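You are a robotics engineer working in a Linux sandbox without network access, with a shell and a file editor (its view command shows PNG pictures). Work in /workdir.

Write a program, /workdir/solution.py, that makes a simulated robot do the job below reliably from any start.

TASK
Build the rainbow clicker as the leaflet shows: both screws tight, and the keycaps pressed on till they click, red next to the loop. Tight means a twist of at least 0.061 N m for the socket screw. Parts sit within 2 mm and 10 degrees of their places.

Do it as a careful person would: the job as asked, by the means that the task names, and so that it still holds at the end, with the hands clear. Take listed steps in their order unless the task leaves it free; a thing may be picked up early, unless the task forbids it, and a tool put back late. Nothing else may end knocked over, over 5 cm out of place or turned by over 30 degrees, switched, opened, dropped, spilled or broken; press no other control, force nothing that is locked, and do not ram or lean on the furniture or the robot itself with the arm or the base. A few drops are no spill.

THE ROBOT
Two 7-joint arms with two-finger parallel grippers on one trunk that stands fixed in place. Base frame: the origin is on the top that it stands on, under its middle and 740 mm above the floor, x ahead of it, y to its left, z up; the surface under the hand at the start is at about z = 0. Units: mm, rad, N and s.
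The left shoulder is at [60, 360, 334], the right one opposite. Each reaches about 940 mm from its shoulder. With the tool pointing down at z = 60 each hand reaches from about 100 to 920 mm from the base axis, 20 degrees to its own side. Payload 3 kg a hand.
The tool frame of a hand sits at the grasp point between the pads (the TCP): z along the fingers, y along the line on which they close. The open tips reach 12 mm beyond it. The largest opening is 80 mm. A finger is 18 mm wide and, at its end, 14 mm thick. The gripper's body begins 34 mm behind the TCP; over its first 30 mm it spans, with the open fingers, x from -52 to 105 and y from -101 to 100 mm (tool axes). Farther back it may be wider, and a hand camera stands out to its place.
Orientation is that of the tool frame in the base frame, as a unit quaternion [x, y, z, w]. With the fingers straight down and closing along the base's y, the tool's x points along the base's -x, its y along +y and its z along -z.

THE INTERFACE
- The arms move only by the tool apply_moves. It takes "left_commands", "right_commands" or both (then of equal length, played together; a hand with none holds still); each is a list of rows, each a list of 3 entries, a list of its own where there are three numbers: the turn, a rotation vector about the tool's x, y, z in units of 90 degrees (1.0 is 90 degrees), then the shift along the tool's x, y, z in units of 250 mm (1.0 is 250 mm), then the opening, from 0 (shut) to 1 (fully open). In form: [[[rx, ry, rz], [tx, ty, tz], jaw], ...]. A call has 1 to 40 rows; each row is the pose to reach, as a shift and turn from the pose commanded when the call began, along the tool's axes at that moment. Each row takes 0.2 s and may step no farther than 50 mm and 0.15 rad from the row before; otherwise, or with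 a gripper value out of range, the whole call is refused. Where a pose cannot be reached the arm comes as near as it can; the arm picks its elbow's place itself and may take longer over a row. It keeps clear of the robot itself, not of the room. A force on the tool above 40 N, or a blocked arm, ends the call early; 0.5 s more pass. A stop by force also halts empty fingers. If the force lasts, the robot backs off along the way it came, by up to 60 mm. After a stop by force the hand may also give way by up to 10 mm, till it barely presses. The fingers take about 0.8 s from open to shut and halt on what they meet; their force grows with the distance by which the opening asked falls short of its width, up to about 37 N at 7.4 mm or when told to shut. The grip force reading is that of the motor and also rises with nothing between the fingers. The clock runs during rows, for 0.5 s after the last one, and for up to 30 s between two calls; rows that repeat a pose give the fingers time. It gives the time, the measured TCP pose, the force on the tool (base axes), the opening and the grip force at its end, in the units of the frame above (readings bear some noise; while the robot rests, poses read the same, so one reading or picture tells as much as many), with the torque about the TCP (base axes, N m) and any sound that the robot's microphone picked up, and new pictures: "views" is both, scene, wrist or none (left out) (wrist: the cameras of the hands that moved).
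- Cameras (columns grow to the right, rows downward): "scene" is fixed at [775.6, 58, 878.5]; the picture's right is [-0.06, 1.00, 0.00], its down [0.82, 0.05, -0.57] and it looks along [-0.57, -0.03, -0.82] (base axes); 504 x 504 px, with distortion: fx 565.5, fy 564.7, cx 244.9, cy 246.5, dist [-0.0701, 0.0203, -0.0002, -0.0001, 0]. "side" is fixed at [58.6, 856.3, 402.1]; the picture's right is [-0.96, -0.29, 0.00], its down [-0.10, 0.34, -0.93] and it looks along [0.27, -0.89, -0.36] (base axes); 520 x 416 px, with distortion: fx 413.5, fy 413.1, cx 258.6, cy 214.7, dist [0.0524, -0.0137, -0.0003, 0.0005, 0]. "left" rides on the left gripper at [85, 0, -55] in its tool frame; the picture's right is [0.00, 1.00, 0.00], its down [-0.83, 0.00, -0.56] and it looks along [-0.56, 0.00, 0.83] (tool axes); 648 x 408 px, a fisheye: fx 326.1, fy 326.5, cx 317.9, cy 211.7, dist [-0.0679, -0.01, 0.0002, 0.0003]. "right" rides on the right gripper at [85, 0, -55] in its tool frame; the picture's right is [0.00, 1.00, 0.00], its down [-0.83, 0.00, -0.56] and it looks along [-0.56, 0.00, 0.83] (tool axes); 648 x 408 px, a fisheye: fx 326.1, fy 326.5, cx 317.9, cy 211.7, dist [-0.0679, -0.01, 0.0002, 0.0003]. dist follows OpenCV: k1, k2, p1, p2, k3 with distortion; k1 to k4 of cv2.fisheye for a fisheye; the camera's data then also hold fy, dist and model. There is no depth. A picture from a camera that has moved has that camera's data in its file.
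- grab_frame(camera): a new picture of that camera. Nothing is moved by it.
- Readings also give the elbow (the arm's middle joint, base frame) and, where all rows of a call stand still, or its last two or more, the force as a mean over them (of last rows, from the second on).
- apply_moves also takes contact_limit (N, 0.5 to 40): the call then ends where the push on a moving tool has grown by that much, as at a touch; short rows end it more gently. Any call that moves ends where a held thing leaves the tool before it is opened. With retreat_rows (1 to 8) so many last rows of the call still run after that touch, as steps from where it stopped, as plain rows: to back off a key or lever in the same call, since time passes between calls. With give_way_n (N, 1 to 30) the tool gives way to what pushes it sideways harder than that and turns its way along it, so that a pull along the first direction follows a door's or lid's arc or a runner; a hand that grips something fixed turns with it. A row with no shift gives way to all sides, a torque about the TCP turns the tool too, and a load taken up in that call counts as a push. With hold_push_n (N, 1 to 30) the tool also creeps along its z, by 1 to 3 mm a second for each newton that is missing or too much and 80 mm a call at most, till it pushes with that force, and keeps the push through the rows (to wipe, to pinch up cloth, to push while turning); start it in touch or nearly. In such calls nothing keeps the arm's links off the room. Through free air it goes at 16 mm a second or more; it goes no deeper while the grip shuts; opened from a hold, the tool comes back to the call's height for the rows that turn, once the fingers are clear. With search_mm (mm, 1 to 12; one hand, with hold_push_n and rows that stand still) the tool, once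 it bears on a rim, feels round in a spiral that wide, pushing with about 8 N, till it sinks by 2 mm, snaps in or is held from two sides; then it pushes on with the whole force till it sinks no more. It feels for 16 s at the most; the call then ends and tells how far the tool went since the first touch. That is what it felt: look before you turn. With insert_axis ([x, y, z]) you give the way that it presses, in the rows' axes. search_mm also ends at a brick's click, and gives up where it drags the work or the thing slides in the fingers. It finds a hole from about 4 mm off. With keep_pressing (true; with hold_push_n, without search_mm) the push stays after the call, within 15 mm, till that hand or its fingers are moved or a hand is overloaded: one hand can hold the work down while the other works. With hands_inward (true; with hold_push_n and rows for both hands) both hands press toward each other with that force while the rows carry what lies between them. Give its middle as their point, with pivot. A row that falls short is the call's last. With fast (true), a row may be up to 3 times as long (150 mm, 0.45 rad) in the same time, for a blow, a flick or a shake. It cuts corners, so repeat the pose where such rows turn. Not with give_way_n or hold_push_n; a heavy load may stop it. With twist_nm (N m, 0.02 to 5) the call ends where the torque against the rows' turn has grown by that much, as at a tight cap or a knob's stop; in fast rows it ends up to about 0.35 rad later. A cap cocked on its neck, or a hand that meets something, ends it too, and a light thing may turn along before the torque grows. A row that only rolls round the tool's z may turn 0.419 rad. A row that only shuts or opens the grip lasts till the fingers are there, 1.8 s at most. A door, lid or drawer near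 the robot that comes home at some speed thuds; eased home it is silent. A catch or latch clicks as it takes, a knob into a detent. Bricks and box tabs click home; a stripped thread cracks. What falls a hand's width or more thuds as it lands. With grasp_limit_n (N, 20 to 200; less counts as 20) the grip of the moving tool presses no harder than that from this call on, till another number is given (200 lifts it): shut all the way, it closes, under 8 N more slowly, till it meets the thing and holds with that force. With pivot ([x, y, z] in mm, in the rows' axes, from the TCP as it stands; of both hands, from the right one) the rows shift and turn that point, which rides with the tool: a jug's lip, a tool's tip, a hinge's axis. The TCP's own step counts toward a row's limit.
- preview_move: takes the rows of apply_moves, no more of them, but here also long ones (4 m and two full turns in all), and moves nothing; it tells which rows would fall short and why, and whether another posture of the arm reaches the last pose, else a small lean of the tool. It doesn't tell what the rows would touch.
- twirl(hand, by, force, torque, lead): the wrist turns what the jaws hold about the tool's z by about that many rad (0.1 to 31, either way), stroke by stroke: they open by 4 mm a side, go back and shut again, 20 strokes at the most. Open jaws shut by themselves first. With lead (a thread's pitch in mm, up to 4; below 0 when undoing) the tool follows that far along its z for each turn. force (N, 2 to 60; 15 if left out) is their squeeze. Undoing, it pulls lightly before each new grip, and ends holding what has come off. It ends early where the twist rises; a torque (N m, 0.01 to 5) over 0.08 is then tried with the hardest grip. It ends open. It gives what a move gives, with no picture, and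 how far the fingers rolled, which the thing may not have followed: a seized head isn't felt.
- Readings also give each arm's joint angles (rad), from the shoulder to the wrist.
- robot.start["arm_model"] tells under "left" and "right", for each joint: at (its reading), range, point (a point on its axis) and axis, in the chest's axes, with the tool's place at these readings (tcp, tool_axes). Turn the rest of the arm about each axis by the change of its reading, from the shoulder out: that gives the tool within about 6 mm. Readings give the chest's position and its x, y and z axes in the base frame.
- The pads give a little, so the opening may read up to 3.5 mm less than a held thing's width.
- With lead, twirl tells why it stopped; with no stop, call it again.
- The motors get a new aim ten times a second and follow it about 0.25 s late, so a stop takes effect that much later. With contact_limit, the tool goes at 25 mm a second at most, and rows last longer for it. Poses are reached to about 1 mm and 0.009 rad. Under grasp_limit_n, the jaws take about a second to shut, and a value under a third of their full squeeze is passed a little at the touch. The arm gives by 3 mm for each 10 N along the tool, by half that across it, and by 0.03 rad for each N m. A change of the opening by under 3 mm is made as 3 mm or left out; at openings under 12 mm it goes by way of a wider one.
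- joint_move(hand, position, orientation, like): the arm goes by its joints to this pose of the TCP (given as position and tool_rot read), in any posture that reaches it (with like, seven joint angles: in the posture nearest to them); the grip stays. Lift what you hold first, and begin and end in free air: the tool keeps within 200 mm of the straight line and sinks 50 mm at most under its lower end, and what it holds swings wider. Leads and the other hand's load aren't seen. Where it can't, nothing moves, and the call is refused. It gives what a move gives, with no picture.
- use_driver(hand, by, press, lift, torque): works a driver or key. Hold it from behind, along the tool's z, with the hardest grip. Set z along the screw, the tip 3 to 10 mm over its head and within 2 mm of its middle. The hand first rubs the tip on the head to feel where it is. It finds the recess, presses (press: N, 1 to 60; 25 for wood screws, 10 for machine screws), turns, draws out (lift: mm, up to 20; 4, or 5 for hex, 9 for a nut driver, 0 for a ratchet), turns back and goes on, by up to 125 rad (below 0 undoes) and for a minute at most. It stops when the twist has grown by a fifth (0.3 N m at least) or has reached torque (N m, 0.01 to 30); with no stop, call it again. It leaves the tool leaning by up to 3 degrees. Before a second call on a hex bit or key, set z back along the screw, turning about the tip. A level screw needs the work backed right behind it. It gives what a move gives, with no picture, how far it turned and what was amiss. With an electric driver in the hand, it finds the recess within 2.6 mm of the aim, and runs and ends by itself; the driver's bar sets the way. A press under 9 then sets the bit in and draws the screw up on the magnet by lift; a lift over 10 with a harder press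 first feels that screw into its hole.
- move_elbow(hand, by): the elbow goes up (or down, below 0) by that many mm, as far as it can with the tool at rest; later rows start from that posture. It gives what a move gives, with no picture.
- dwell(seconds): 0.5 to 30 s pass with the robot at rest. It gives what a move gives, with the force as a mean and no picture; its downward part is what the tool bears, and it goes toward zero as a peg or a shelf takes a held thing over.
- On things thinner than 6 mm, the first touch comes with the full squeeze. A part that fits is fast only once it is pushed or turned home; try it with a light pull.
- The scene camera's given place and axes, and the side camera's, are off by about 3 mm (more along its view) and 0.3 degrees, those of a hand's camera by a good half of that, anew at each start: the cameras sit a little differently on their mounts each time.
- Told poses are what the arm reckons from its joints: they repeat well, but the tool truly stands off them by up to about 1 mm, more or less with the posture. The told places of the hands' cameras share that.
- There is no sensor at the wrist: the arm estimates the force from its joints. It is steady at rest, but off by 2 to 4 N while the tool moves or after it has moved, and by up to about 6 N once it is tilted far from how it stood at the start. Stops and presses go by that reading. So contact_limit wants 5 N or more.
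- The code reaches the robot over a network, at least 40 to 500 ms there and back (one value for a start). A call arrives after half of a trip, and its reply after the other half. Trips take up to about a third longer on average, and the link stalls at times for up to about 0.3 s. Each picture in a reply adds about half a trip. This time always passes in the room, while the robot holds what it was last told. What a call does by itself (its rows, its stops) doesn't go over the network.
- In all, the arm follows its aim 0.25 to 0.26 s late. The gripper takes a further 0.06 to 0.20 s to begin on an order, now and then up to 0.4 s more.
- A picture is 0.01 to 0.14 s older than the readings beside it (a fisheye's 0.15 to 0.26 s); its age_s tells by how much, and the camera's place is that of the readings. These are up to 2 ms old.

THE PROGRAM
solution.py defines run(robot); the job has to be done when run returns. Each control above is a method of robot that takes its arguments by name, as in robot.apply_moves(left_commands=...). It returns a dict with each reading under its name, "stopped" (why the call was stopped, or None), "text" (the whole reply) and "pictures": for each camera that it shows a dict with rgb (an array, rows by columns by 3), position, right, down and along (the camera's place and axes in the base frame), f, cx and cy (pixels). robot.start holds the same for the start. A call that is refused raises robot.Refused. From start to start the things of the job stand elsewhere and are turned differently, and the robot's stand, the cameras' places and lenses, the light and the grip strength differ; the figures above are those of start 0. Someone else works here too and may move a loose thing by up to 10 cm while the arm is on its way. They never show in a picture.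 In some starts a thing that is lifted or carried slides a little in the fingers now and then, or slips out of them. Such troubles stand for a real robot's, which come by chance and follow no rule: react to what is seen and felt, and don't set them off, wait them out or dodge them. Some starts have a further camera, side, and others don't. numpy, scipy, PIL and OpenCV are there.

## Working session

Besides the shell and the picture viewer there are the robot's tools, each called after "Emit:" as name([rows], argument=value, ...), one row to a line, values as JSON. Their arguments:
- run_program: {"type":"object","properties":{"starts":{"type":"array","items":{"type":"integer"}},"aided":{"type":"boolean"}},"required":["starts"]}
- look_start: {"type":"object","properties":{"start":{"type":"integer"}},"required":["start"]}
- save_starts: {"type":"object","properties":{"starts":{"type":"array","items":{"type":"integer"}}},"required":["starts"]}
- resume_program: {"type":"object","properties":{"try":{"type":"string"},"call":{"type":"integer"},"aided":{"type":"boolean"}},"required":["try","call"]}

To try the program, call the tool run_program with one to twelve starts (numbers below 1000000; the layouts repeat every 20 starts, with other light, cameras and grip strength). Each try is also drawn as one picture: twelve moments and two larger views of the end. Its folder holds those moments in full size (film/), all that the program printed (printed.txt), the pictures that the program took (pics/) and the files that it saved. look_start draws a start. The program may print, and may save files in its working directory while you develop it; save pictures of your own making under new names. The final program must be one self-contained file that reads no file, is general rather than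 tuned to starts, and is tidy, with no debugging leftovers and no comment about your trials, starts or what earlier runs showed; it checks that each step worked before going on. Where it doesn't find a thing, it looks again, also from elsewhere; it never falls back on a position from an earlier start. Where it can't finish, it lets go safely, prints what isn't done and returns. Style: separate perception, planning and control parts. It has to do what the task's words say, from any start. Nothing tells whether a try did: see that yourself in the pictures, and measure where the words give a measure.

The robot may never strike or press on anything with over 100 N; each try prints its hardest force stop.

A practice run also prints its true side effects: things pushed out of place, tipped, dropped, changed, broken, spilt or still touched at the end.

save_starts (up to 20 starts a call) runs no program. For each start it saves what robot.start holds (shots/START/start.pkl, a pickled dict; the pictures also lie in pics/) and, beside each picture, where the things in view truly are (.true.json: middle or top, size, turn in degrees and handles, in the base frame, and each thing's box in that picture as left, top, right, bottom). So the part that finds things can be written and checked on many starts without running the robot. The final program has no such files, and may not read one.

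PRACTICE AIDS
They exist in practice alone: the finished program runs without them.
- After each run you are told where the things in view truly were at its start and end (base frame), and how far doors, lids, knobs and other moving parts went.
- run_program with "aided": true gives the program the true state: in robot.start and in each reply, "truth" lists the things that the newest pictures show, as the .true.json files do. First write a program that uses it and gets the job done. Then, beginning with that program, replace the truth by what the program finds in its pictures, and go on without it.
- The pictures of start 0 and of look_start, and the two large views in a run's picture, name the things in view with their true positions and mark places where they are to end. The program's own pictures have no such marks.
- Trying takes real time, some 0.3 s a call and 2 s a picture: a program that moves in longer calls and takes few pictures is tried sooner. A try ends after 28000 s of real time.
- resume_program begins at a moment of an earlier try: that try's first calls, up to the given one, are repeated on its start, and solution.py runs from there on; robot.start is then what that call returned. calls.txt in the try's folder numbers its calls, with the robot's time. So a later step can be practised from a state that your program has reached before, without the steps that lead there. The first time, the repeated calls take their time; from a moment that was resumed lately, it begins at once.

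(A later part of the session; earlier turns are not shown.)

```bash
cd /workdir && sed -n 1,300p src/8_steps.py
```

```text
# ======================================================================================
# The job: taking parts and putting them down
# ======================================================================================

# Where to try, in this order, round a place at which something does not go in.
PROBES = np.vstack([np.zeros(3), ring(1, 0, 4)[[0, 2, 1, 3]], ring(2, 0, 2), square(2, 0)])


class Handler(Scout):
    """Takes parts, measures how they sit in the fingers, and puts them down."""

    def __init__(self, robot):
        super().__init__(robot)
        self.fees = {kind: {(hand, kind.holds[0]): 0 for hand in HANDS} for kind in [*STOCK, DRIVER]}

    @property
    def loaded(self):
        """The arm that holds a part, if any."""
        return next((arm for arm in self.arms.values() if arm.load), None)

    def holds(self, kind):
        return self.loaded is not None and self.loaded.load.kind is kind

    def fetch(self, kind, tasks):
        """Takes a part in the hold that its tasks need, laying it down on the way if it lies badly."""
        fees = self.fees[kind] = self.handling.fees(kind, tasks)
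        arm = self.loaded
        if arm:
            fee = self.handling.least_cost(tasks(arm.hand, arm.load))
            if arm.load.chances > 0 and fee < min(fees.values(), default=np.inf) + 50:
                return arm
            self.put_down(arm)
        if not fees:
            raise NoWay(f"neither hand can bring the {kind.name} to its place")
        for _ in range(5):
            part = self.locate(kind)
            if self.seize(part) or (self.examine_neighbours(part) and self.seize(part)):
                part.chances = 2
                return self.loaded
            if part.ready and kind is DRIVER:
                raise NoWay(f"found no way to take the {kind.name}")
            if kind is TOP_PLATE:
                self.free_plate(part)
            else:
                self.shift(part)
        raise Setback(f"cannot get the {kind.name} to lie well")

    def seize(self, part):
        """Takes a part in its final hold, if it lies well for that."""
        grasps = self.handling.final_grasps(part, self.fees[part.kind]) if part.ready else []
        try:
            way = self.pilot.take(grasps, f"take the {part.kind.name}", 110 if part.kind in STOCK else np.inf)
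        except NoWay:
            return False
        self.pick(part, *way)
        return True

    def shift(self, part):
        """Takes a part in any hold and puts it down where it lies better. If that is hard, makes room for it."""
        grasps, part.backing = self.handling.interim_grasps(part), 0.7 * part.backing
        others = {replace(option, cost=option.cost + 130): other for other in self.world.neighbours(part)
                  if other.measured for option in itertools.islice(self.handling.interim_grasps(other), 10)}
        for _ in range(4):
            try:
                option, arm = self.pilot.take([*itertools.islice(grasps, 30), *others], f"get at the {part.kind.name}")
            except NoWay:
                continue
            self.pick(others.get(option, part), option, arm)
            return self.put_down(arm)
        if self.world.floor(part.place) > self.world.table and norm(from_base(part.place)) < 102:
            return self.shove_mat(part.place)
        self.drag_out(part)

    def drag_out(self, part):
        option, arm = self.pilot.take(self.handling.drags(part), f"get at the {part.kind.name}")
        _, start, end = option.poses
        self.handling.failures.append(start)
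        arm.settle(start.shifted(UP * 2))
        arm.press(4)
        arm.nudge(end.p - start.p - 0.6 * UP, pace=2)
        arm.nudge(UP * 30)
        part.pose, part.flat = part.pose.shifted((end.p - start.p) / 2), False

    def free_plate(self, plate):
        """Lays a top plate that has fallen back on its rest. If the fingers have no room, pushes it into the open."""
        try:
            way = self.pilot.take(self.handling.edge_grasps(plate), "get at the top plate")
        except NoWay:
            plate.pose = plate.pose.shifted(0.85 * self.push(self.handling.slides(plate), "the top plate"))
            return
        self.pick(plate, *way)
        self.put_down(self.loaded)

    def push(self, options, what):
        """Pushes something sideways with the shut fingertips; gives the way that they were sent."""
        option, arm = self.pilot.take(options, f"push {what}")
        _, start, end = option.poses
        arm.settle(start, tolerance=1)
        self.shaken = True
        arm.nudge(end.p - start.p, pace=3, contact_limit=22)
        arm.nudge(0.2 * (start.p - end.p))
        arm.nudge(UP * 35)
        return end.p - start.p

    def shove_mat(self, place):
        """Pushes a place on the mat away from an arm's base, once the parts in the mat's way are laid aside."""
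        if self.loaded:
            self.put_down(self.loaded)
        for _ in range(7):
            part = next((part for kind in STOCK for part in self.world.loose(kind)
                         if self.world.beyond_mat(part.place, 45) and (part.backing > 0.6 or not part.measured)), None)
            if part and self.examine(part):
                self.shift(part)
        self.push(self.handling.shoves(place), "the mat")
        self.find_case_again()
        self.shaken, self.first_views = False, self.survey(stray=False)

    def find_case_again(self):
        views, shape = [], clicker_shape(self.world.parts, self.world.surface)
        for looks, span in ((KIT_LOOKS[:3], 45), (KIT_LOOKS[3:], 110)):
            views += self.kit_views(self.pilot.active or "left", looks)
            if case := views and ridden_up(views, shape, self.world.case, span):
                self.reseat(case)
                raise Setback("the case had ridden up on its cradle")
            if case := views and fit_case(views, shape, self.world.case, span):
                return self.world.move_case(case)
        if not self.world.loose(TOP_PLATE):  # which may have fallen on the case and hide it
            raise Lost("cannot find the case")

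    def reseat(self, case):
        """Takes the case by its raised end and slides it off the end stop, so that it drops back into the cradle."""
        if self.loaded:
            self.put_down(self.loaded)
        uphill = case.R[:, 0] * np.sign(case.R[2, 0])
        overlap = np.clip((case.p - self.world.kit.p) @ uphill, 6, 25)
        options = self.handling.touches(case.p + 82 * uphill - 6 * UP, HANDS, 56.0, quarters=(0, 2))
        option, arm = self.pilot.take(options, "reseat the case")
        arm.settle(option.poses[1], tolerance=1)
        arm.grip(0.0)
        arm.nudge(-overlap * uphill * [1, 1, 0], pace=3)
        arm.press(10)
        arm.grip(56.0)
        arm.nudge(UP * 40)

    def pick(self, part, option, arm):
        kind, (above, grasp) = part.kind, option.poses
        view = arm.look()
        seen, score = refit([view], kind, part.pose)
        if view.sees(part.place) and score < 0:
            self.handling.failures.append(grasp)
            raise Setback(f"the {kind.name} is no longer where it was")
        if part.ready and grasp.R[2, 2] < -0.97 and kind not in (SCREW, DRIVER) and score > kind.convincing / 2:
            above, grasp, part.pose = (seen @ part.pose.inverse @ pose for pose in (above, grasp, part.pose))
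        arm.move(above)
        arm.settle(grasp)
        if part.ready and arm.pose.p[2] > grasp.p[2] + 2.5:
            raise Bump(f"the fingers do not get down to the {kind.name}")
        if kind is SCREW and part.flat:
            arm.press(2.5)
            part.pose = part.pose.shifted(UP * np.clip(arm.lowest - self.world.floor(part.place), -1.5, 1.5))
            arm.nudge(0.5 * UP)
        arm.grip(0.0)
        part.backing, part.measured, part.flat, part.chances = 2.0, False, False, 0
        if not 2.5 < arm.width < option.opening - 3:
            self.handling.failures.append(grasp)
            part.backing = self.trust(kind, part.place)
            self.dead_ends.append((kind, part.place))
            for neighbour in self.world.neighbours(part):
                neighbour.measured = False
            raise Setback(f"missed the {kind.name}")
        arm.load, part.held = part, squeezed(kind, arm.pose.inverse @ part.pose)
        arm.move(above, reach=10)
        if kind is DRIVER:  # its tip has to clear the holder however far it slides in the fingers
            arm.nudge(UP * 30, pace=10)

    def put_down(self, arm):
        """Frees a hand: the screwdriver goes back in its holder, the plate on its rest, the others on a free spot."""
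        part = arm.load
        if part.kind is DRIVER:
            with suppress(NoWay, BadHold):
                return self.stow(arm)
        if part.kind is TOP_PLATE:
            options = self.handling.homings(arm.hand, part)
        else:
            options = self.handling.releases(arm.hand, part, round(arm.width), self.fees[part.kind])
        option, _ = self.pilot.take(options, f"lay the {part.kind.name} down")
        arm.settle(option.poses[1].shifted(3 * UP), tolerance=1.5)
        arm.press(4)
        self.handling.failures.append(option.poses[1])
        self.let_go(arm)
        if part.kind in STOCK:
            self.wipe_off(arm, part)

    def wipe_off(self, arm, part):
        """Feels whether a part that was let go clings to a pad, and if so pushes it off on a screw stand."""
        for _ in range(3):
            arm.grip(0.0)
            if arm.width < 2.5:
                return
            options = [option for stand in self.world.kit(SCREW_STANDS + UP * 13)
                       for option in self.handling.touches(stand, [arm.hand], arm.width + 10)]
            option, _ = self.pilot.take(options, f"wipe the {part.kind.name} off")
            arm.settle(option.poses[1], tolerance=1)
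            arm.press(11)
            part.pose, part.measured = part.kind.posed(arm.pose.p, np.eye(3)), False
            arm.nudge(UP * 35)

    def stow(self, arm):
        """Stands the screwdriver in its holder."""
        driver, holder = arm.load, self.world.holder
        option, _ = self.pilot.take(self.handling.homings(arm.hand, driver), "reach the holder")
        view = arm.look()
        self.measure_hold(driver, [view])
        seen = align([view], HOLDER, sweep([view], HOLDER, holder, 9), LEVEL)
        if edge_share([view], HOLDER, seen) > 0.55 and agreement([view], HOLDER, seen)[0] > 0.1:
            holder = seen
        home = Pose(holder.p, option.poses[1].R @ driver.held.R)
        self.feel_in(arm, home.shifted(UP * 10) @ driver.held.inverse, depth=HOLDER_HEIGHT - 6, spread=1.5)
        arm.press(12)
        self.let_go(arm, rise=50)
        driver.pose, driver.flat = home, True

    def let_go(self, arm, rise=28.0):
        part, arm.load = arm.load, None
        part.pose, part.held = arm.pose @ part.held, None
        arm.grip(max(arm.width + 9, 16))
        arm.nudge(UP * rise)
        part.clicked, arm.clicked = arm.clicked and part.kind in CAPS, False
        return part

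    def measure_hold(self, part, views):
        """Measures a held part in the last of some views, and rules it out of them all."""
        kind, pose = part.kind, fit_hold(views[-1], part.kind, part.held)
        if pose is None:
            raise BadHold(f"the {kind.name} has slid in the fingers")
        part.held = views[-1].tool.inverse @ pose
        for view in views:
            view.cover(kind.boxes(view.tool @ part.held, 0.5))

    def feel_in(self, arm, tool, depth, spread):
        """Lowers the held part by `depth` into its seat, trying a little aside where it meets the rim."""
        mouth = tool.p[2] + depth
        for offset in spread * PROBES:
            arm.settle(tool.shifted(tool.levelled().R @ offset + UP * (depth + 1.5)))
            for level in sorted({mouth - min(depth, 3), tool.p[2]}, reverse=True):
                arm.press(arm.pose.p[2] - level + 1)
                if arm.pose.p[2] > level + 1.4:
                    break
            else:
                return
            arm.nudge(UP * (mouth + 2 - arm.pose.p[2]))
        self.handling.failures.append(tool)
        raise Setback(f"the {arm.load.kind.name} does not go in")

    def recover(self, setback):
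        """Gets the hands off the table after a setback, and takes note of what they have lost or run into."""
        arm, bumped = self.loaded, isinstance(setback, Bump) and self.loop_side is not None
        if bumped or isinstance(setback, NoWay) and self.pilot:
            self.handling.failures += self.pilot.latest[:2]
        if arm:
            arm.grip(0.0)
        if arm and arm.width < 2:
            part = self.let_go(arm, rise=15)
            part.pose = part.kind.standing(part.pose, self.world.floor(part.place))
            self.shaken |= part.kind is DRIVER
            return
        self.shaken |= bumped
        if arm:
            arm.nudge(UP * 15)
            if isinstance(setback, NoWay) and arm.load.chances > 0:
                self.handling.handicaps[arm.hand] += 100
            elif isinstance(setback, NoWay):
                with suppress(Setback):
                    self.pilot.retreat()
            arm.load.chances -= 2 if isinstance(setback, (BadHold, NoWay)) else 1
            return
        for arm in self.arms.values():
            if arm.pose.p[2] < 150:
                if arm.opening == 0:
                    arm.grip(max(arm.width + 8, 14))
                arm.nudge(UP * 30)
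        if isinstance(setback, NoWay) and self.pilot:
            with suppress(Setback):
                self.pilot.park()


# ======================================================================================
# The job: the steps of the leaflet
# ======================================================================================

# Heights above the top of the case.
SWITCH_SEAT, CAP_SEAT = -5.0, 11.0
LOOSE_SCREW, TIGHT_SCREW = -0.3, -4.5
SOCKET_DEPTH = 3.5
DRIVEN_TIP = TIGHT_SCREW + 16.8 - SOCKET_DEPTH
# The least twist that the arm can tell from its own friction, well above what makes a screw tight (N m).
FIRM_TWIST = 0.25


class Job(Handler):
```

```bash
cd /workdir && sed -n 300,604p src/8_steps.py
```

```text
class Job(Handler):
    """Builds the clicker step by step, checking each step."""

    def measure_case(self, views):
        case = fit_case(views, clicker_shape(self.world.parts, self.world.surface), self.world.case)
        if case is None or apart(case, self.world.case) > 3:
            self.shaken = True
            raise Setback("the case is not where it was")
        self.world.move_case(case)

    def aim(self, arm, tasks, asides=(0,)):
        """Brings the held part over its task and measures both there; gives the tool's poses for the task."""
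        part, hold = arm.load, arm.load.held
        option, _ = self.pilot.take(tasks(arm.hand, part), f"bring the {part.kind.name} to its place")
        seats = [self.world.case.inverse @ pose @ part.held for pose in option.poses[1:]]
        views = []
        for aside in asides:
            if aside:
                arm.move(option.poses[0] @ Pose([0, aside, 0]))
            views.append(arm.look())
        self.measure_hold(part, views)
        if norm(part.held.p - hold.p) > 20:
            raise BadHold(f"the {part.kind.name} has swung in the fingers")
        self.measure_case(views)
        return [self.world.case @ seat @ part.held.inverse for seat in seats]

    def sits(self, views, kind, seat):
        """Whether the views show a part of this kind in a seat."""
        pose = self.world.case @ seat
        if kind is SCREW:
            return find_head(views, self.world.case, seat) is not None
        if kind is TOP_PLATE:
            seen, score = refit(views, kind, pose)
        else:
            shape = Shape(standing_out(kind, BASE, self.world.surface - seat.p[2]), pitch=kind.shape.pitch)
            seen = align(views, shape, pose, LEVEL)
            score = agreement(views, shape, seen)[0]
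        if kind is SWITCH and not stem_shows(views, seen):
            return False
        return score > 0.7 * kind.convincing and norm(seen.p - pose.p) < 2

    def confirm(self, part, seat, views):
        """Checks by its click or by eye, from up to four sides, that a part sits in a seat, and takes note of it."""
        while not (part.clicked or views and self.sits(views[-1:], part.kind, seat)):
            if len(views) == 4:
                return False
            views.append(self.view(self.handling.looks(part.place, views, [part]), f"the {part.kind.name}"))
        part.seat, part.pose = seat, self.world.case @ seat
        self.note(part.kind, [])
        return True

    def build_in(self, insert, seat, kind):
        """Puts a part in a seat. A small one that was lost over the seat may sit in it already."""
        for part in self.world.loose(kind) if kind in STOCK else ():
            over = not part.measured and norm((part.pose.p - self.world.case(seat.p))[:2]) < 8
            if over and self.confirm(part, seat, []):
                return
        arm = insert(kind, seat)
        if not self.confirm(self.let_go(arm), seat, [arm.look()]):
            raise Setback(f"the {kind.name} does not sit in its place")

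    def make_way(self):
        """Slides the mat a little away from the robot if an arm's base leaves no room to turn a screw."""
        for x in SCREW_HOLES:
            for _ in range(5):
                fees = self.handling.fees(DRIVER, partial(self.handling.strokes, [x, 0, DRIVEN_TIP]))
                place = self.world.case([x, 0, 0])
                if min(fees.values(), default=np.inf) < 110 or not any(self.handling.shoves(place)):
                    break
                try:
                    self.shove_mat(place)
                except NoWay as setback:
                    self.recover(setback)

    def insert_switch(self, kind, seat):
        tasks = partial(self.handling.placings, seat, 28)
        arm = self.fetch(kind, tasks)
        self.feel_in(arm, *self.aim(arm, tasks), depth=5, spread=1.2)
        return arm

    def insert_plate(self, kind, seat):
        tasks = partial(self.handling.placings, seat, 26, fuss=45)
        arm = self.fetch(kind, tasks)
        tool, = self.aim(arm, tasks, (-45, 45))
        arm.move(tool.shifted(UP * 20))
        self.feel_in(arm, tool, depth=5, spread=1.2)
        return arm

    def insert_screw(self, kind, seat):
        """Sets a screw's tip in its hole in the plate, through which it drops when let go."""
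        tasks = partial(self.handling.placings, raised(seat, PLATE_SEAT), 12)
        arm = self.fetch(kind, tasks)
        tool, = self.aim(arm, tasks, (10,))
        arm.move(tool.shifted(UP * 12))
        self.feel_in(arm, tool.shifted(-UP * 3), depth=3, spread=0.7)
        return arm

    def insert_cap(self, kind, seat):
        """Sets a keycap on its stem, feeling for that if the cap stands high, and presses it down."""
        tasks = partial(self.handling.placings, seat, 24)
        arm = self.fetch(kind, tasks)
        tool, = self.aim(arm, tasks)
        arm.settle(tool.shifted(UP * 5))
        arm.press(5.5)
        if arm.pose.p[2] > tool.p[2] + 1.6 and not arm.clicked:
            arm.feel_round()
        arm.press_till_click()
        return arm

    def straighten(self, screw, lean):
        """Pinches the head of a screw that is caught aslant in its hole, so that it drops in."""
        options = [replace(option, cost=option.cost - 60 * abs(option.poses[0].R[:, 1] @ unit(lean)))
                   for option in self.handling.touches(screw.pose(UP * 12.5), HANDS, 22.0, np.arange(0, 4, 0.5))]
        option, arm = self.pilot.take(options, "straighten the screw")
        arm.settle(option.poses[1])
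        arm.grip(0.0)
        arm.grip(18.0)
        arm.nudge(UP * 25)

    def spot_head(self, screw, seat):
        """The pose of the head of a screw that stands in its hole; None if it has toppled or is not to be seen."""
        views = []
        while len(views) < 4:
            for _ in range(2):
                views.append(self.view(self.handling.looks(screw.place, views, [screw]), "the screw"))
            self.measure_case(views[-2:])
            if head := find_head(views[-2:], self.world.case, seat):
                return None if shank_shows(views[-2:], self.world.case, head) else head
        return None

    def fit_screw(self, x):
        """Sets a screw in its hole, unless one is there, and sees to it that it stands straight."""
        seat = Pose([x, 0, LOOSE_SCREW])
        if not self.world.seated(SCREW, x):
            self.build_in(self.insert_screw, seat, SCREW)
        screw, = self.world.seated(SCREW, x)
        for pinches in range(6):
            head = self.spot_head(screw, seat)
            if head is None:
                break
            lean = (head.p - self.world.case(seat.p)) * [1, 1, 0]
            if norm(lean) < 2.2:
                screw.measured = True
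                return
            if pinches < 5:
                self.straighten(screw, lean)
        screw.seat, screw.measured = None, True
        raise Setback("the screw does not stand in its hole")

    def measure_tip(self, arm, tool, spot):
        """Sets the driver's tip down on a spot of the plate to feel its height, then measures it there by eye."""
        driver = arm.load
        arm.settle(tool.shifted(spot + UP * 9 - tool(driver.held.p)), tolerance=2)
        for _ in range(3):
            height = arm.pose.p[2]
            arm.press(6.5)
            if height - arm.pose.p[2] < 5:
                break
        tip = along_sight(arm.pose(driver.held.p), arm.pose(CAMERA_PLACE), spot[2])
        driver.held = swung(driver.held, arm.pose.inverse(tip))
        arm.nudge(UP * 3.5)
        view = arm.look()
        driver.held = swung(driver.held, view.tool.inverse(fit_tip(view, view.tool @ driver.held)))
        view.cover(DRIVER.boxes(view.tool @ driver.held, 0.5))
        arm.nudge(UP * 13)
        self.measure_case([view])

    def stroke(self, arm, start, angle):
        """Sets the driver in, turns it and comes back. Gives the tip's height and whether the screw stood firm."""
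        tip = arm.load.held.p
        arm.settle(start, tolerance=0.4)
        arm.nudge(-UP * 7, pace=2.5)
        if start.p[2] - arm.pose.p[2] > 6.6:
            raise Setback("the key misses the screw")
        firm = (arm.spin(tip, strides(0, angle, 0.28), twist_nm=FIRM_TWIST)
                and arm.spin(tip, strides(0, 0.5, 0.1), twist_nm=FIRM_TWIST))
        height = self.world.case.inverse(arm.pose(tip))[2]
        # A key that is wedged in its socket lifts the work with it; a wiggle lets that drop.
        back = [0, 0] + firm * [-0.06, -0.12, -0.18, -0.09, 0, 0.06, 0.12, 0]
        back += list(strides(0, -arm.turned_from(start), 0.42))
        arm.spin(tip, back, rises=np.minimum(3.5 * np.arange(1, len(back) + 1), 7))
        return height, firm

    def tighten(self, x):
        """Turns a screw till it is down and has stood firm against two strokes."""
        tasks = partial(self.handling.strokes, [x, 0, DRIVEN_TIP])
        if self.loaded and self.loaded.load.chances <= 0:
            self.put_down(self.loaded)
        if not any(part.measured for part in self.world.seated(SCREW, x)) and not self.holds(DRIVER):
            self.fit_screw(x)
        screw, = self.world.seated(SCREW, x)
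        arm = self.fetch(DRIVER, tasks)
        screw.measured = False
        poses = self.aim(arm, tasks)
        sixths, socket = len(poses) - 1, self.world.case.inverse @ poses[0] @ arm.load.held
        self.measure_tip(arm, poses[0], self.world.case([x - 13 * np.sign(x), 0, PLATE_SEAT]))
        tool = self.world.case @ socket @ arm.load.held.inverse
        arm.move(tool.shifted(UP * 14))
        lowest, firm, misses, swivel = [DRIVEN_TIP + LOOSE_SCREW - TIGHT_SCREW], 0, 0, self.pilot.swivel
        while firm < 2:
            self.pilot.mind_elbow(swivel + 20)
            start = tool.shifted(0.8 * PROBES[misses % 5] + UP * (lowest[-1] + 5 - DRIVEN_TIP))
            height, stood = self.stroke(arm, start, stroke_angle(sixths))
            misses += height > lowest[-1] + 1.5
            lowest.append(np.clip(height, DRIVEN_TIP, lowest[-1]))
            firm += stood and height < DRIVEN_TIP + 2.5
            if firm < 2 and len(lowest) > 28 // sixths and lowest[-28 // sixths] - lowest[-1] < 0.3:
                self.handling.failures.append(tool)
                raise Setback("the screw does not turn")
        screw.seat = Pose([x, 0, TIGHT_SCREW])
        arm.load.chances = 2
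        arm.nudge(UP * 20)

    def return_driver(self):
        if self.loaded:
            self.put_down(self.loaded)
        for _ in range(3):
            driver = self.locate(DRIVER)
            if driver.ready:
                return
            self.shift(driver)
        raise Setback("the screwdriver does not stay in its holder")

    def fit_cap(self, kind):
        """Presses a keycap on; if it has not clicked while it was held, once more with the fingertips."""
        if not self.world.seated(kind):
            self.build_in(self.insert_cap, Pose([-self.loop_side * POCKETS[CAPS.index(kind)], 0, CAP_SEAT]), kind)
        cap, = self.world.seated(kind)
        if not cap.clicked:
            top = cap.pose(2 * kind.middle)
            option, arm = self.pilot.take(self.handling.touches(top, HANDS, 4.0), f"press the {kind.name}")
            arm.settle(option.poses[1].shifted(UP * 4), tolerance=1)
            arm.press(4)
            arm.press_till_click()
            arm.nudge(UP * 25)
            cap.clicked, arm.clicked = arm.clicked, False
        if not cap.clicked:
            cap.seat, cap.measured, cap.flat = None, True, True
            raise Setback(f"the {kind.name} does not click")

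    def steps(self):
        yield "finding the kit", self.learn_table
        yield "making room for the screwdriver", self.make_way
        for number, x in enumerate(POCKETS, 1):
            yield f"switch {number}", partial(self.build_in, self.insert_switch, Pose([x, 0, SWITCH_SEAT]), SWITCH)
        yield "the top plate", partial(self.build_in, self.insert_plate, Pose(UP * PLATE_SEAT), TOP_PLATE)
        for number, x in enumerate(SCREW_HOLES, 1):
            yield f"screw {number}", partial(self.fit_screw, x)
        for number, x in enumerate(SCREW_HOLES, 1):
            yield f"tightening screw {number}", partial(self.tighten, x)
        yield "putting the screwdriver back", self.return_driver
        for kind in CAPS:
            yield f"the {kind.name}", partial(self.fit_cap, kind)
        yield "checking that the screwdriver still stands", self.return_driver

    def attempt(self, step, patience=14):
        """Does a step, trying anew after each setback as long as the patience lasts."""
        if self.handling:
            self.handling.handicaps = dict.fromkeys(HANDS, 0)
        while True:
            try:
                if self.shaken:
                    self.find_case_again()
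                    self.shaken = False
                return step()
            except Setback as setback:
                self.recover(setback)
                patience -= setback.weight
                if patience <= 0:
                    raise

    def withdraw(self):
        """Puts down whatever is still held and takes the hands clear."""
        if self.loaded:
            self.put_down(self.loaded)
        if self.pilot:
            self.pilot.park()

    def abandon(self):
        """Lowers whatever is still held till it touches something, and lets go of it there."""
        arm = self.loaded
        if arm:
            lowest = min(arm.lowest, (arm.pose @ arm.load.held)(arm.load.kind.corners)[:, 2].min())
            arm.nudge(UP * (self.world.table - lowest), pace=15, contact_limit=7)
            self.let_go(arm, rise=80)

    def build(self):
        steps = list(self.steps())
        try:
            while steps:
                self.attempt(steps[0][1])
                steps.pop(0)
            print("The clicker is built.")
        except Setback as setback:
            print(f"Gave up: {setback}. Not done: {', '.join(name for name, _ in steps)}.")
        try:
            self.shaken = False
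            self.attempt(self.withdraw, patience=6)
        except Setback as setback:
            print(f"The hands are not parked: {setback}.")
            self.abandon()


def run(robot):
    Job(robot).build()
```

```bash
cd /workdir && cat dev/off.py && cat dev/ed.py && sed -n 1,75p src/2_scene.py
```

```text
exec(open('/workdir/dev/dv.py').read())
sys.path.insert(0,'/workdir/dev')
from census import census
def chains(s=0):
    st=pickle.load(open(f'/workdir/shots/{s}/start.pkl','rb'))
    chest=Pose(st["chest position"],turn(turn_vector(np.transpose(st["chest axes"]))))
    return {h:Chain(st["arm_model"][h],chest) for h in HANDS}
KINDS={k.name:k for k in [SWITCH,SCREW,TOP_PLATE,DRIVER]+CAPS}
def dec(x):
    if isinstance(x,tuple) and x[0]=='K': return KINDS[x[1]]
    if isinstance(x,tuple) and x[0]=='O': o=object.__new__(globals()[x[1]]); vars(o).update({k:dec(v) for k,v in x[2].items()}); return o
    return [dec(v) for v in x] if isinstance(x,list) else x
def P(p): return f"{p.p.round()} y{p.yaw/DEG:.0f} t{p.tilt/DEG:.0f}" if p else None
def synth(s):
    T=census()[s];by=lambda n:[t for t in T if n in t['name']]
    d=by('top plate')[0];kit=Pose([*d['centre'][:2],d['centre'][2]+3],leaning(d['yaw']*DEG))@Pose(-PLATE_REST);tb=kit.p[2]-8
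    L=by('leaflet');lf=Pose([*kit([0,270,0])[:2],tb],leaning(0,LEAFLET_LEAN))
    if L:
        R=leaning(wrap(L[0]['yaw']*DEG,np.pi/2),LEAFLET_LEAN);lf=Pose(np.array(L[0]['centre'])-R[:,2]*152,R)
    cl=[Box(Pose([*t['centre'][:2],0]),(-90,-90,tb),(90,90,70),3) for t in by('shirt')][:2]
    w=World(kit,lf,cl);w.parts=[Part(TOP_PLATE,kit@Pose(PLATE_REST),measured=True,flat=True),Part(DRIVER,w.holder,measured=True,flat=True)]
    for nm,ks in(('key switch',[SWITCH]*6),('socket screw',[SCREW]*2),('keycap',CAPS)):
        for t,k in zip(by(nm),ks):
            c=np.array(t['centre']);mid=UP*(k.corners[:,2].max()/2);best=[]
            for h in np.arange(0,360,90 if t['tilt'] in(0,80,100,123,92) else 15):
                R=leaning((t['yaw']+h)*DEG,t['tilt']*DEG,-h*DEG);p=Pose(c-R@mid,R)
                best.append((min(0,Boxes(w.floors+w.fixtures).gap(Boxes(k.boxes(BASE)),p)+1.5),-h,p))
            p=max(best,key=lambda b:b[:2])[2];flat=min(abs(t['tilt']-r) for r in k.rests)<2
            if flat: p=k.standing(p,w.floor(c))
            w.parts.append(Part(k,p,1,True,flat))
    return w,Handling(Planner(chains(s),w))
def world(d,n):
    t=ld(d,n).d['t'];S=max((pickle.load(open(f,'rb')) for f in glob.glob(d+'/s*.pkl')),key=lambda s:(s['t']<=t)*s['t']);w=dec(S['world'])
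    w.first_kit=w.kit;w.move_kit(w.kit);b=w.scenery[-1];w.sheet=Box(b.pose,-b.half,b.half,-4);w.cloths=w.scenery[:-1];return w
def ldp(f,opening=80.):
    import json
    pic=json.load(open(f[:-4]+'.json'));pic['rgb']=cv2.imread(f)[...,::-1].copy()
    cam=Pose(pic['position'],np.column_stack([pic[k] for k in('right','down','along')]))
    rel=Pose(CAMERA_PLACE,np.column_stack([[0,1,0],unit([-.83,0,-.56]),unit([-.56,0,.83])]))
    return View(pic,'left' if 'left' in f else 'right',cam@rel.inverse,opening)
def pworld(views):
    plate=spot_plate(views,18);plate=search(views,PLATE,[plate],lattice(*[np.arange(-4,5)]*2,np.arange(-8,9,2)))[0]
    (plate,case),mounts=calibrate(views,[PLATE,case_shape()],[plate,plate@Pose(UP*CASE_HEIGHT-PLATE_REST)],50)
    kit=Pose([*case.p[:2],(case.p[2]-CASE_HEIGHT+plate.p[2]-PLATE_REST[2])/2],leaning(case.yaw));G={}
    for h in HANDS:
        own=[v for v in views if v.hand==h];G[h]=white_balance(own,kit)
        for v in own: v.correct(mounts[h],G[h])
    w=World(kit,find_leaflet(views,kit),find_cloths(views,kit));w.parts=[Part(TOP_PLATE,plate,measured=True,flat=True)]
    return w,mounts,G
import glob
def rep(old,new,count=1):
    hits=[f for f in glob.glob('/workdir/src/*.py') if old in open(f).read()]
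    assert len(hits)==1,(len(hits),old[:80])
    s=open(hits[0]).read();assert count==0 or s.count(old)==count,(s.count(old),old[:80]);open(hits[0],'w').write(s.replace(old,new))
def span(start,end,new):
    """replace from start up to (not including) end"""
    hits=[f for f in glob.glob('/workdir/src/*.py') if start in open(f).read()]
    assert len(hits)==1,(len(hits),start)
    s=open(hits[0]).read();assert s.count(start)==1,start;a=s.index(start);b=s.index(end,a+len(start)) if end else len(s);open(hits[0],'w').write(s[:a]+new+s[b:])
# ======================================================================================
# Perception: the kit and what stands round it
# ======================================================================================

MAT_THICKNESS = 8.0
MAT = (-270, -60, -20), (270, 180, 0)
CASE_HEIGHT = 16.0
PLATE_REST = np.array([0.0, 90.0, 15.0])
PLATE_SEAT = 7.5
POCKETS = 26.0 * (np.arange(6) - 2.5)
SCREW_HOLES = (-94.0, 94.0)
HOLDER_PLACE = np.array([235.0, 135.0, 0.0])
HOLDER_HEIGHT = 34.0


def plate_shape(top=0.0, solids=()):
    slab = "teal", oblong(208, 38, top - 6, 5), oblong(208, 38, top - 0.6, 5), oblong(207, 37, top, 4.5)
    marks = [square(14.6, top, x=x) for x in POCKETS] + [ring(2.55, top, x=x) for x in SCREW_HOLES]
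    return Shape([slab, *solids], marks, pitch=2)


def case_shape(solids=()):
    marks = [square(14.3, 0, x=x) for x in POCKETS] + [ring(2.3, 1.5, x=x) for x in SCREW_HOLES]
    pads = [oblong(16, 34, 1.5, 3, x) for x in SCREW_HOLES]
    return Shape(solids, marks + pads + [oblong(208, 38, 0, 5)], pitch=2)


PLATE = plate_shape()
LOOP = Shape(marks=[ring(9.3, -0.5), ring(4.3, -0.5)])
HOLDER = Shape([("black", square(22, 0, 3), square(22, HOLDER_HEIGHT, 3))], [ring(2.3, HOLDER_HEIGHT)], pitch=1)


def consensus(views, paint, points):
    """How surely the views that see each point show the paint there, and how many see it."""
    count = sum(view.sees(points) for view in views)
    return sum(view.read(view.paint(paint), points) for view in views) / np.maximum(count, 1), count


def spot_plate(views, height):
    """The rough pose of the top plate, or None."""
    xs, ys = np.arange(0, 650, 2.0), np.arange(-550, 550, 2.0)
    sure, _ = consensus(views, "teal", lattice(xs, ys, [height]))
    mask = np.uint8(sure.reshape(len(xs), len(ys)).T > 0.45)
    mask = cv2.morphologyEx(mask, cv2.MORPH_CLOSE, np.ones((3, 3)))
    found = []
    for contour in cv2.findContours(mask, cv2.RETR_EXTERNAL, cv2.CHAIN_APPROX_SIMPLE)[0]:
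        centre, (length, width), angle = cv2.minAreaRect(np.float32(contour * 2 + [xs[0], ys[0]]))
        if length < width:
            length, width, angle = width, length, angle + 90
        error = np.hypot(length - 208, 2 * (width - 38))
        found.append((error, Pose([*centre, height], leaning(angle * DEG % np.pi - np.pi))))
    error, pose = min(found, key=lambda entry: entry[0], default=(np.inf, None))
    return pose if error < 40 else None


def calibrate(views, shapes, poses, height_slack):
    """Fits level things, whose heights may be off by so much, and the cameras' mounts to all views together.

    Gives the things' poses and, for each hand, the twist from its camera's told pose to the true one.
    """
    mount_at = {hand: 6 * (len(shapes) + index) for index, hand in enumerate(HANDS)}
    first_view = 6 * (len(shapes) + len(HANDS))
    slack = np.r_[np.tile([50, 50, height_slack, 1e-5, 1e-5, 1], len(shapes)),
                  np.tile([0.8] * 3 + [0.005] * 3, len(HANDS)),
                  np.tile([0.4] * 3 + [0.0005] * 3, len(views))]
    expected = np.zeros(len(slack))
    for view in views:
        expected[mount_at[view.hand]:][:3] = view.told.inverse(view.tool(CAMERA_PLACE))
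    state = expected.copy()
    for reach in (5, 4, 3, 3, 2, 2, 1.5, 1.5):
        matrix, pull = np.diag(1 / slack ** 2), (expected - state) / slack ** 2
        for number, view in enumerate(views):
            mount, sway = mount_at[view.hand], first_view + 6 * number
            view.camera = view.told.nudged(state[mount:][:6] + state[sway:][:6])
            for index, shape in enumerate(shapes):
```

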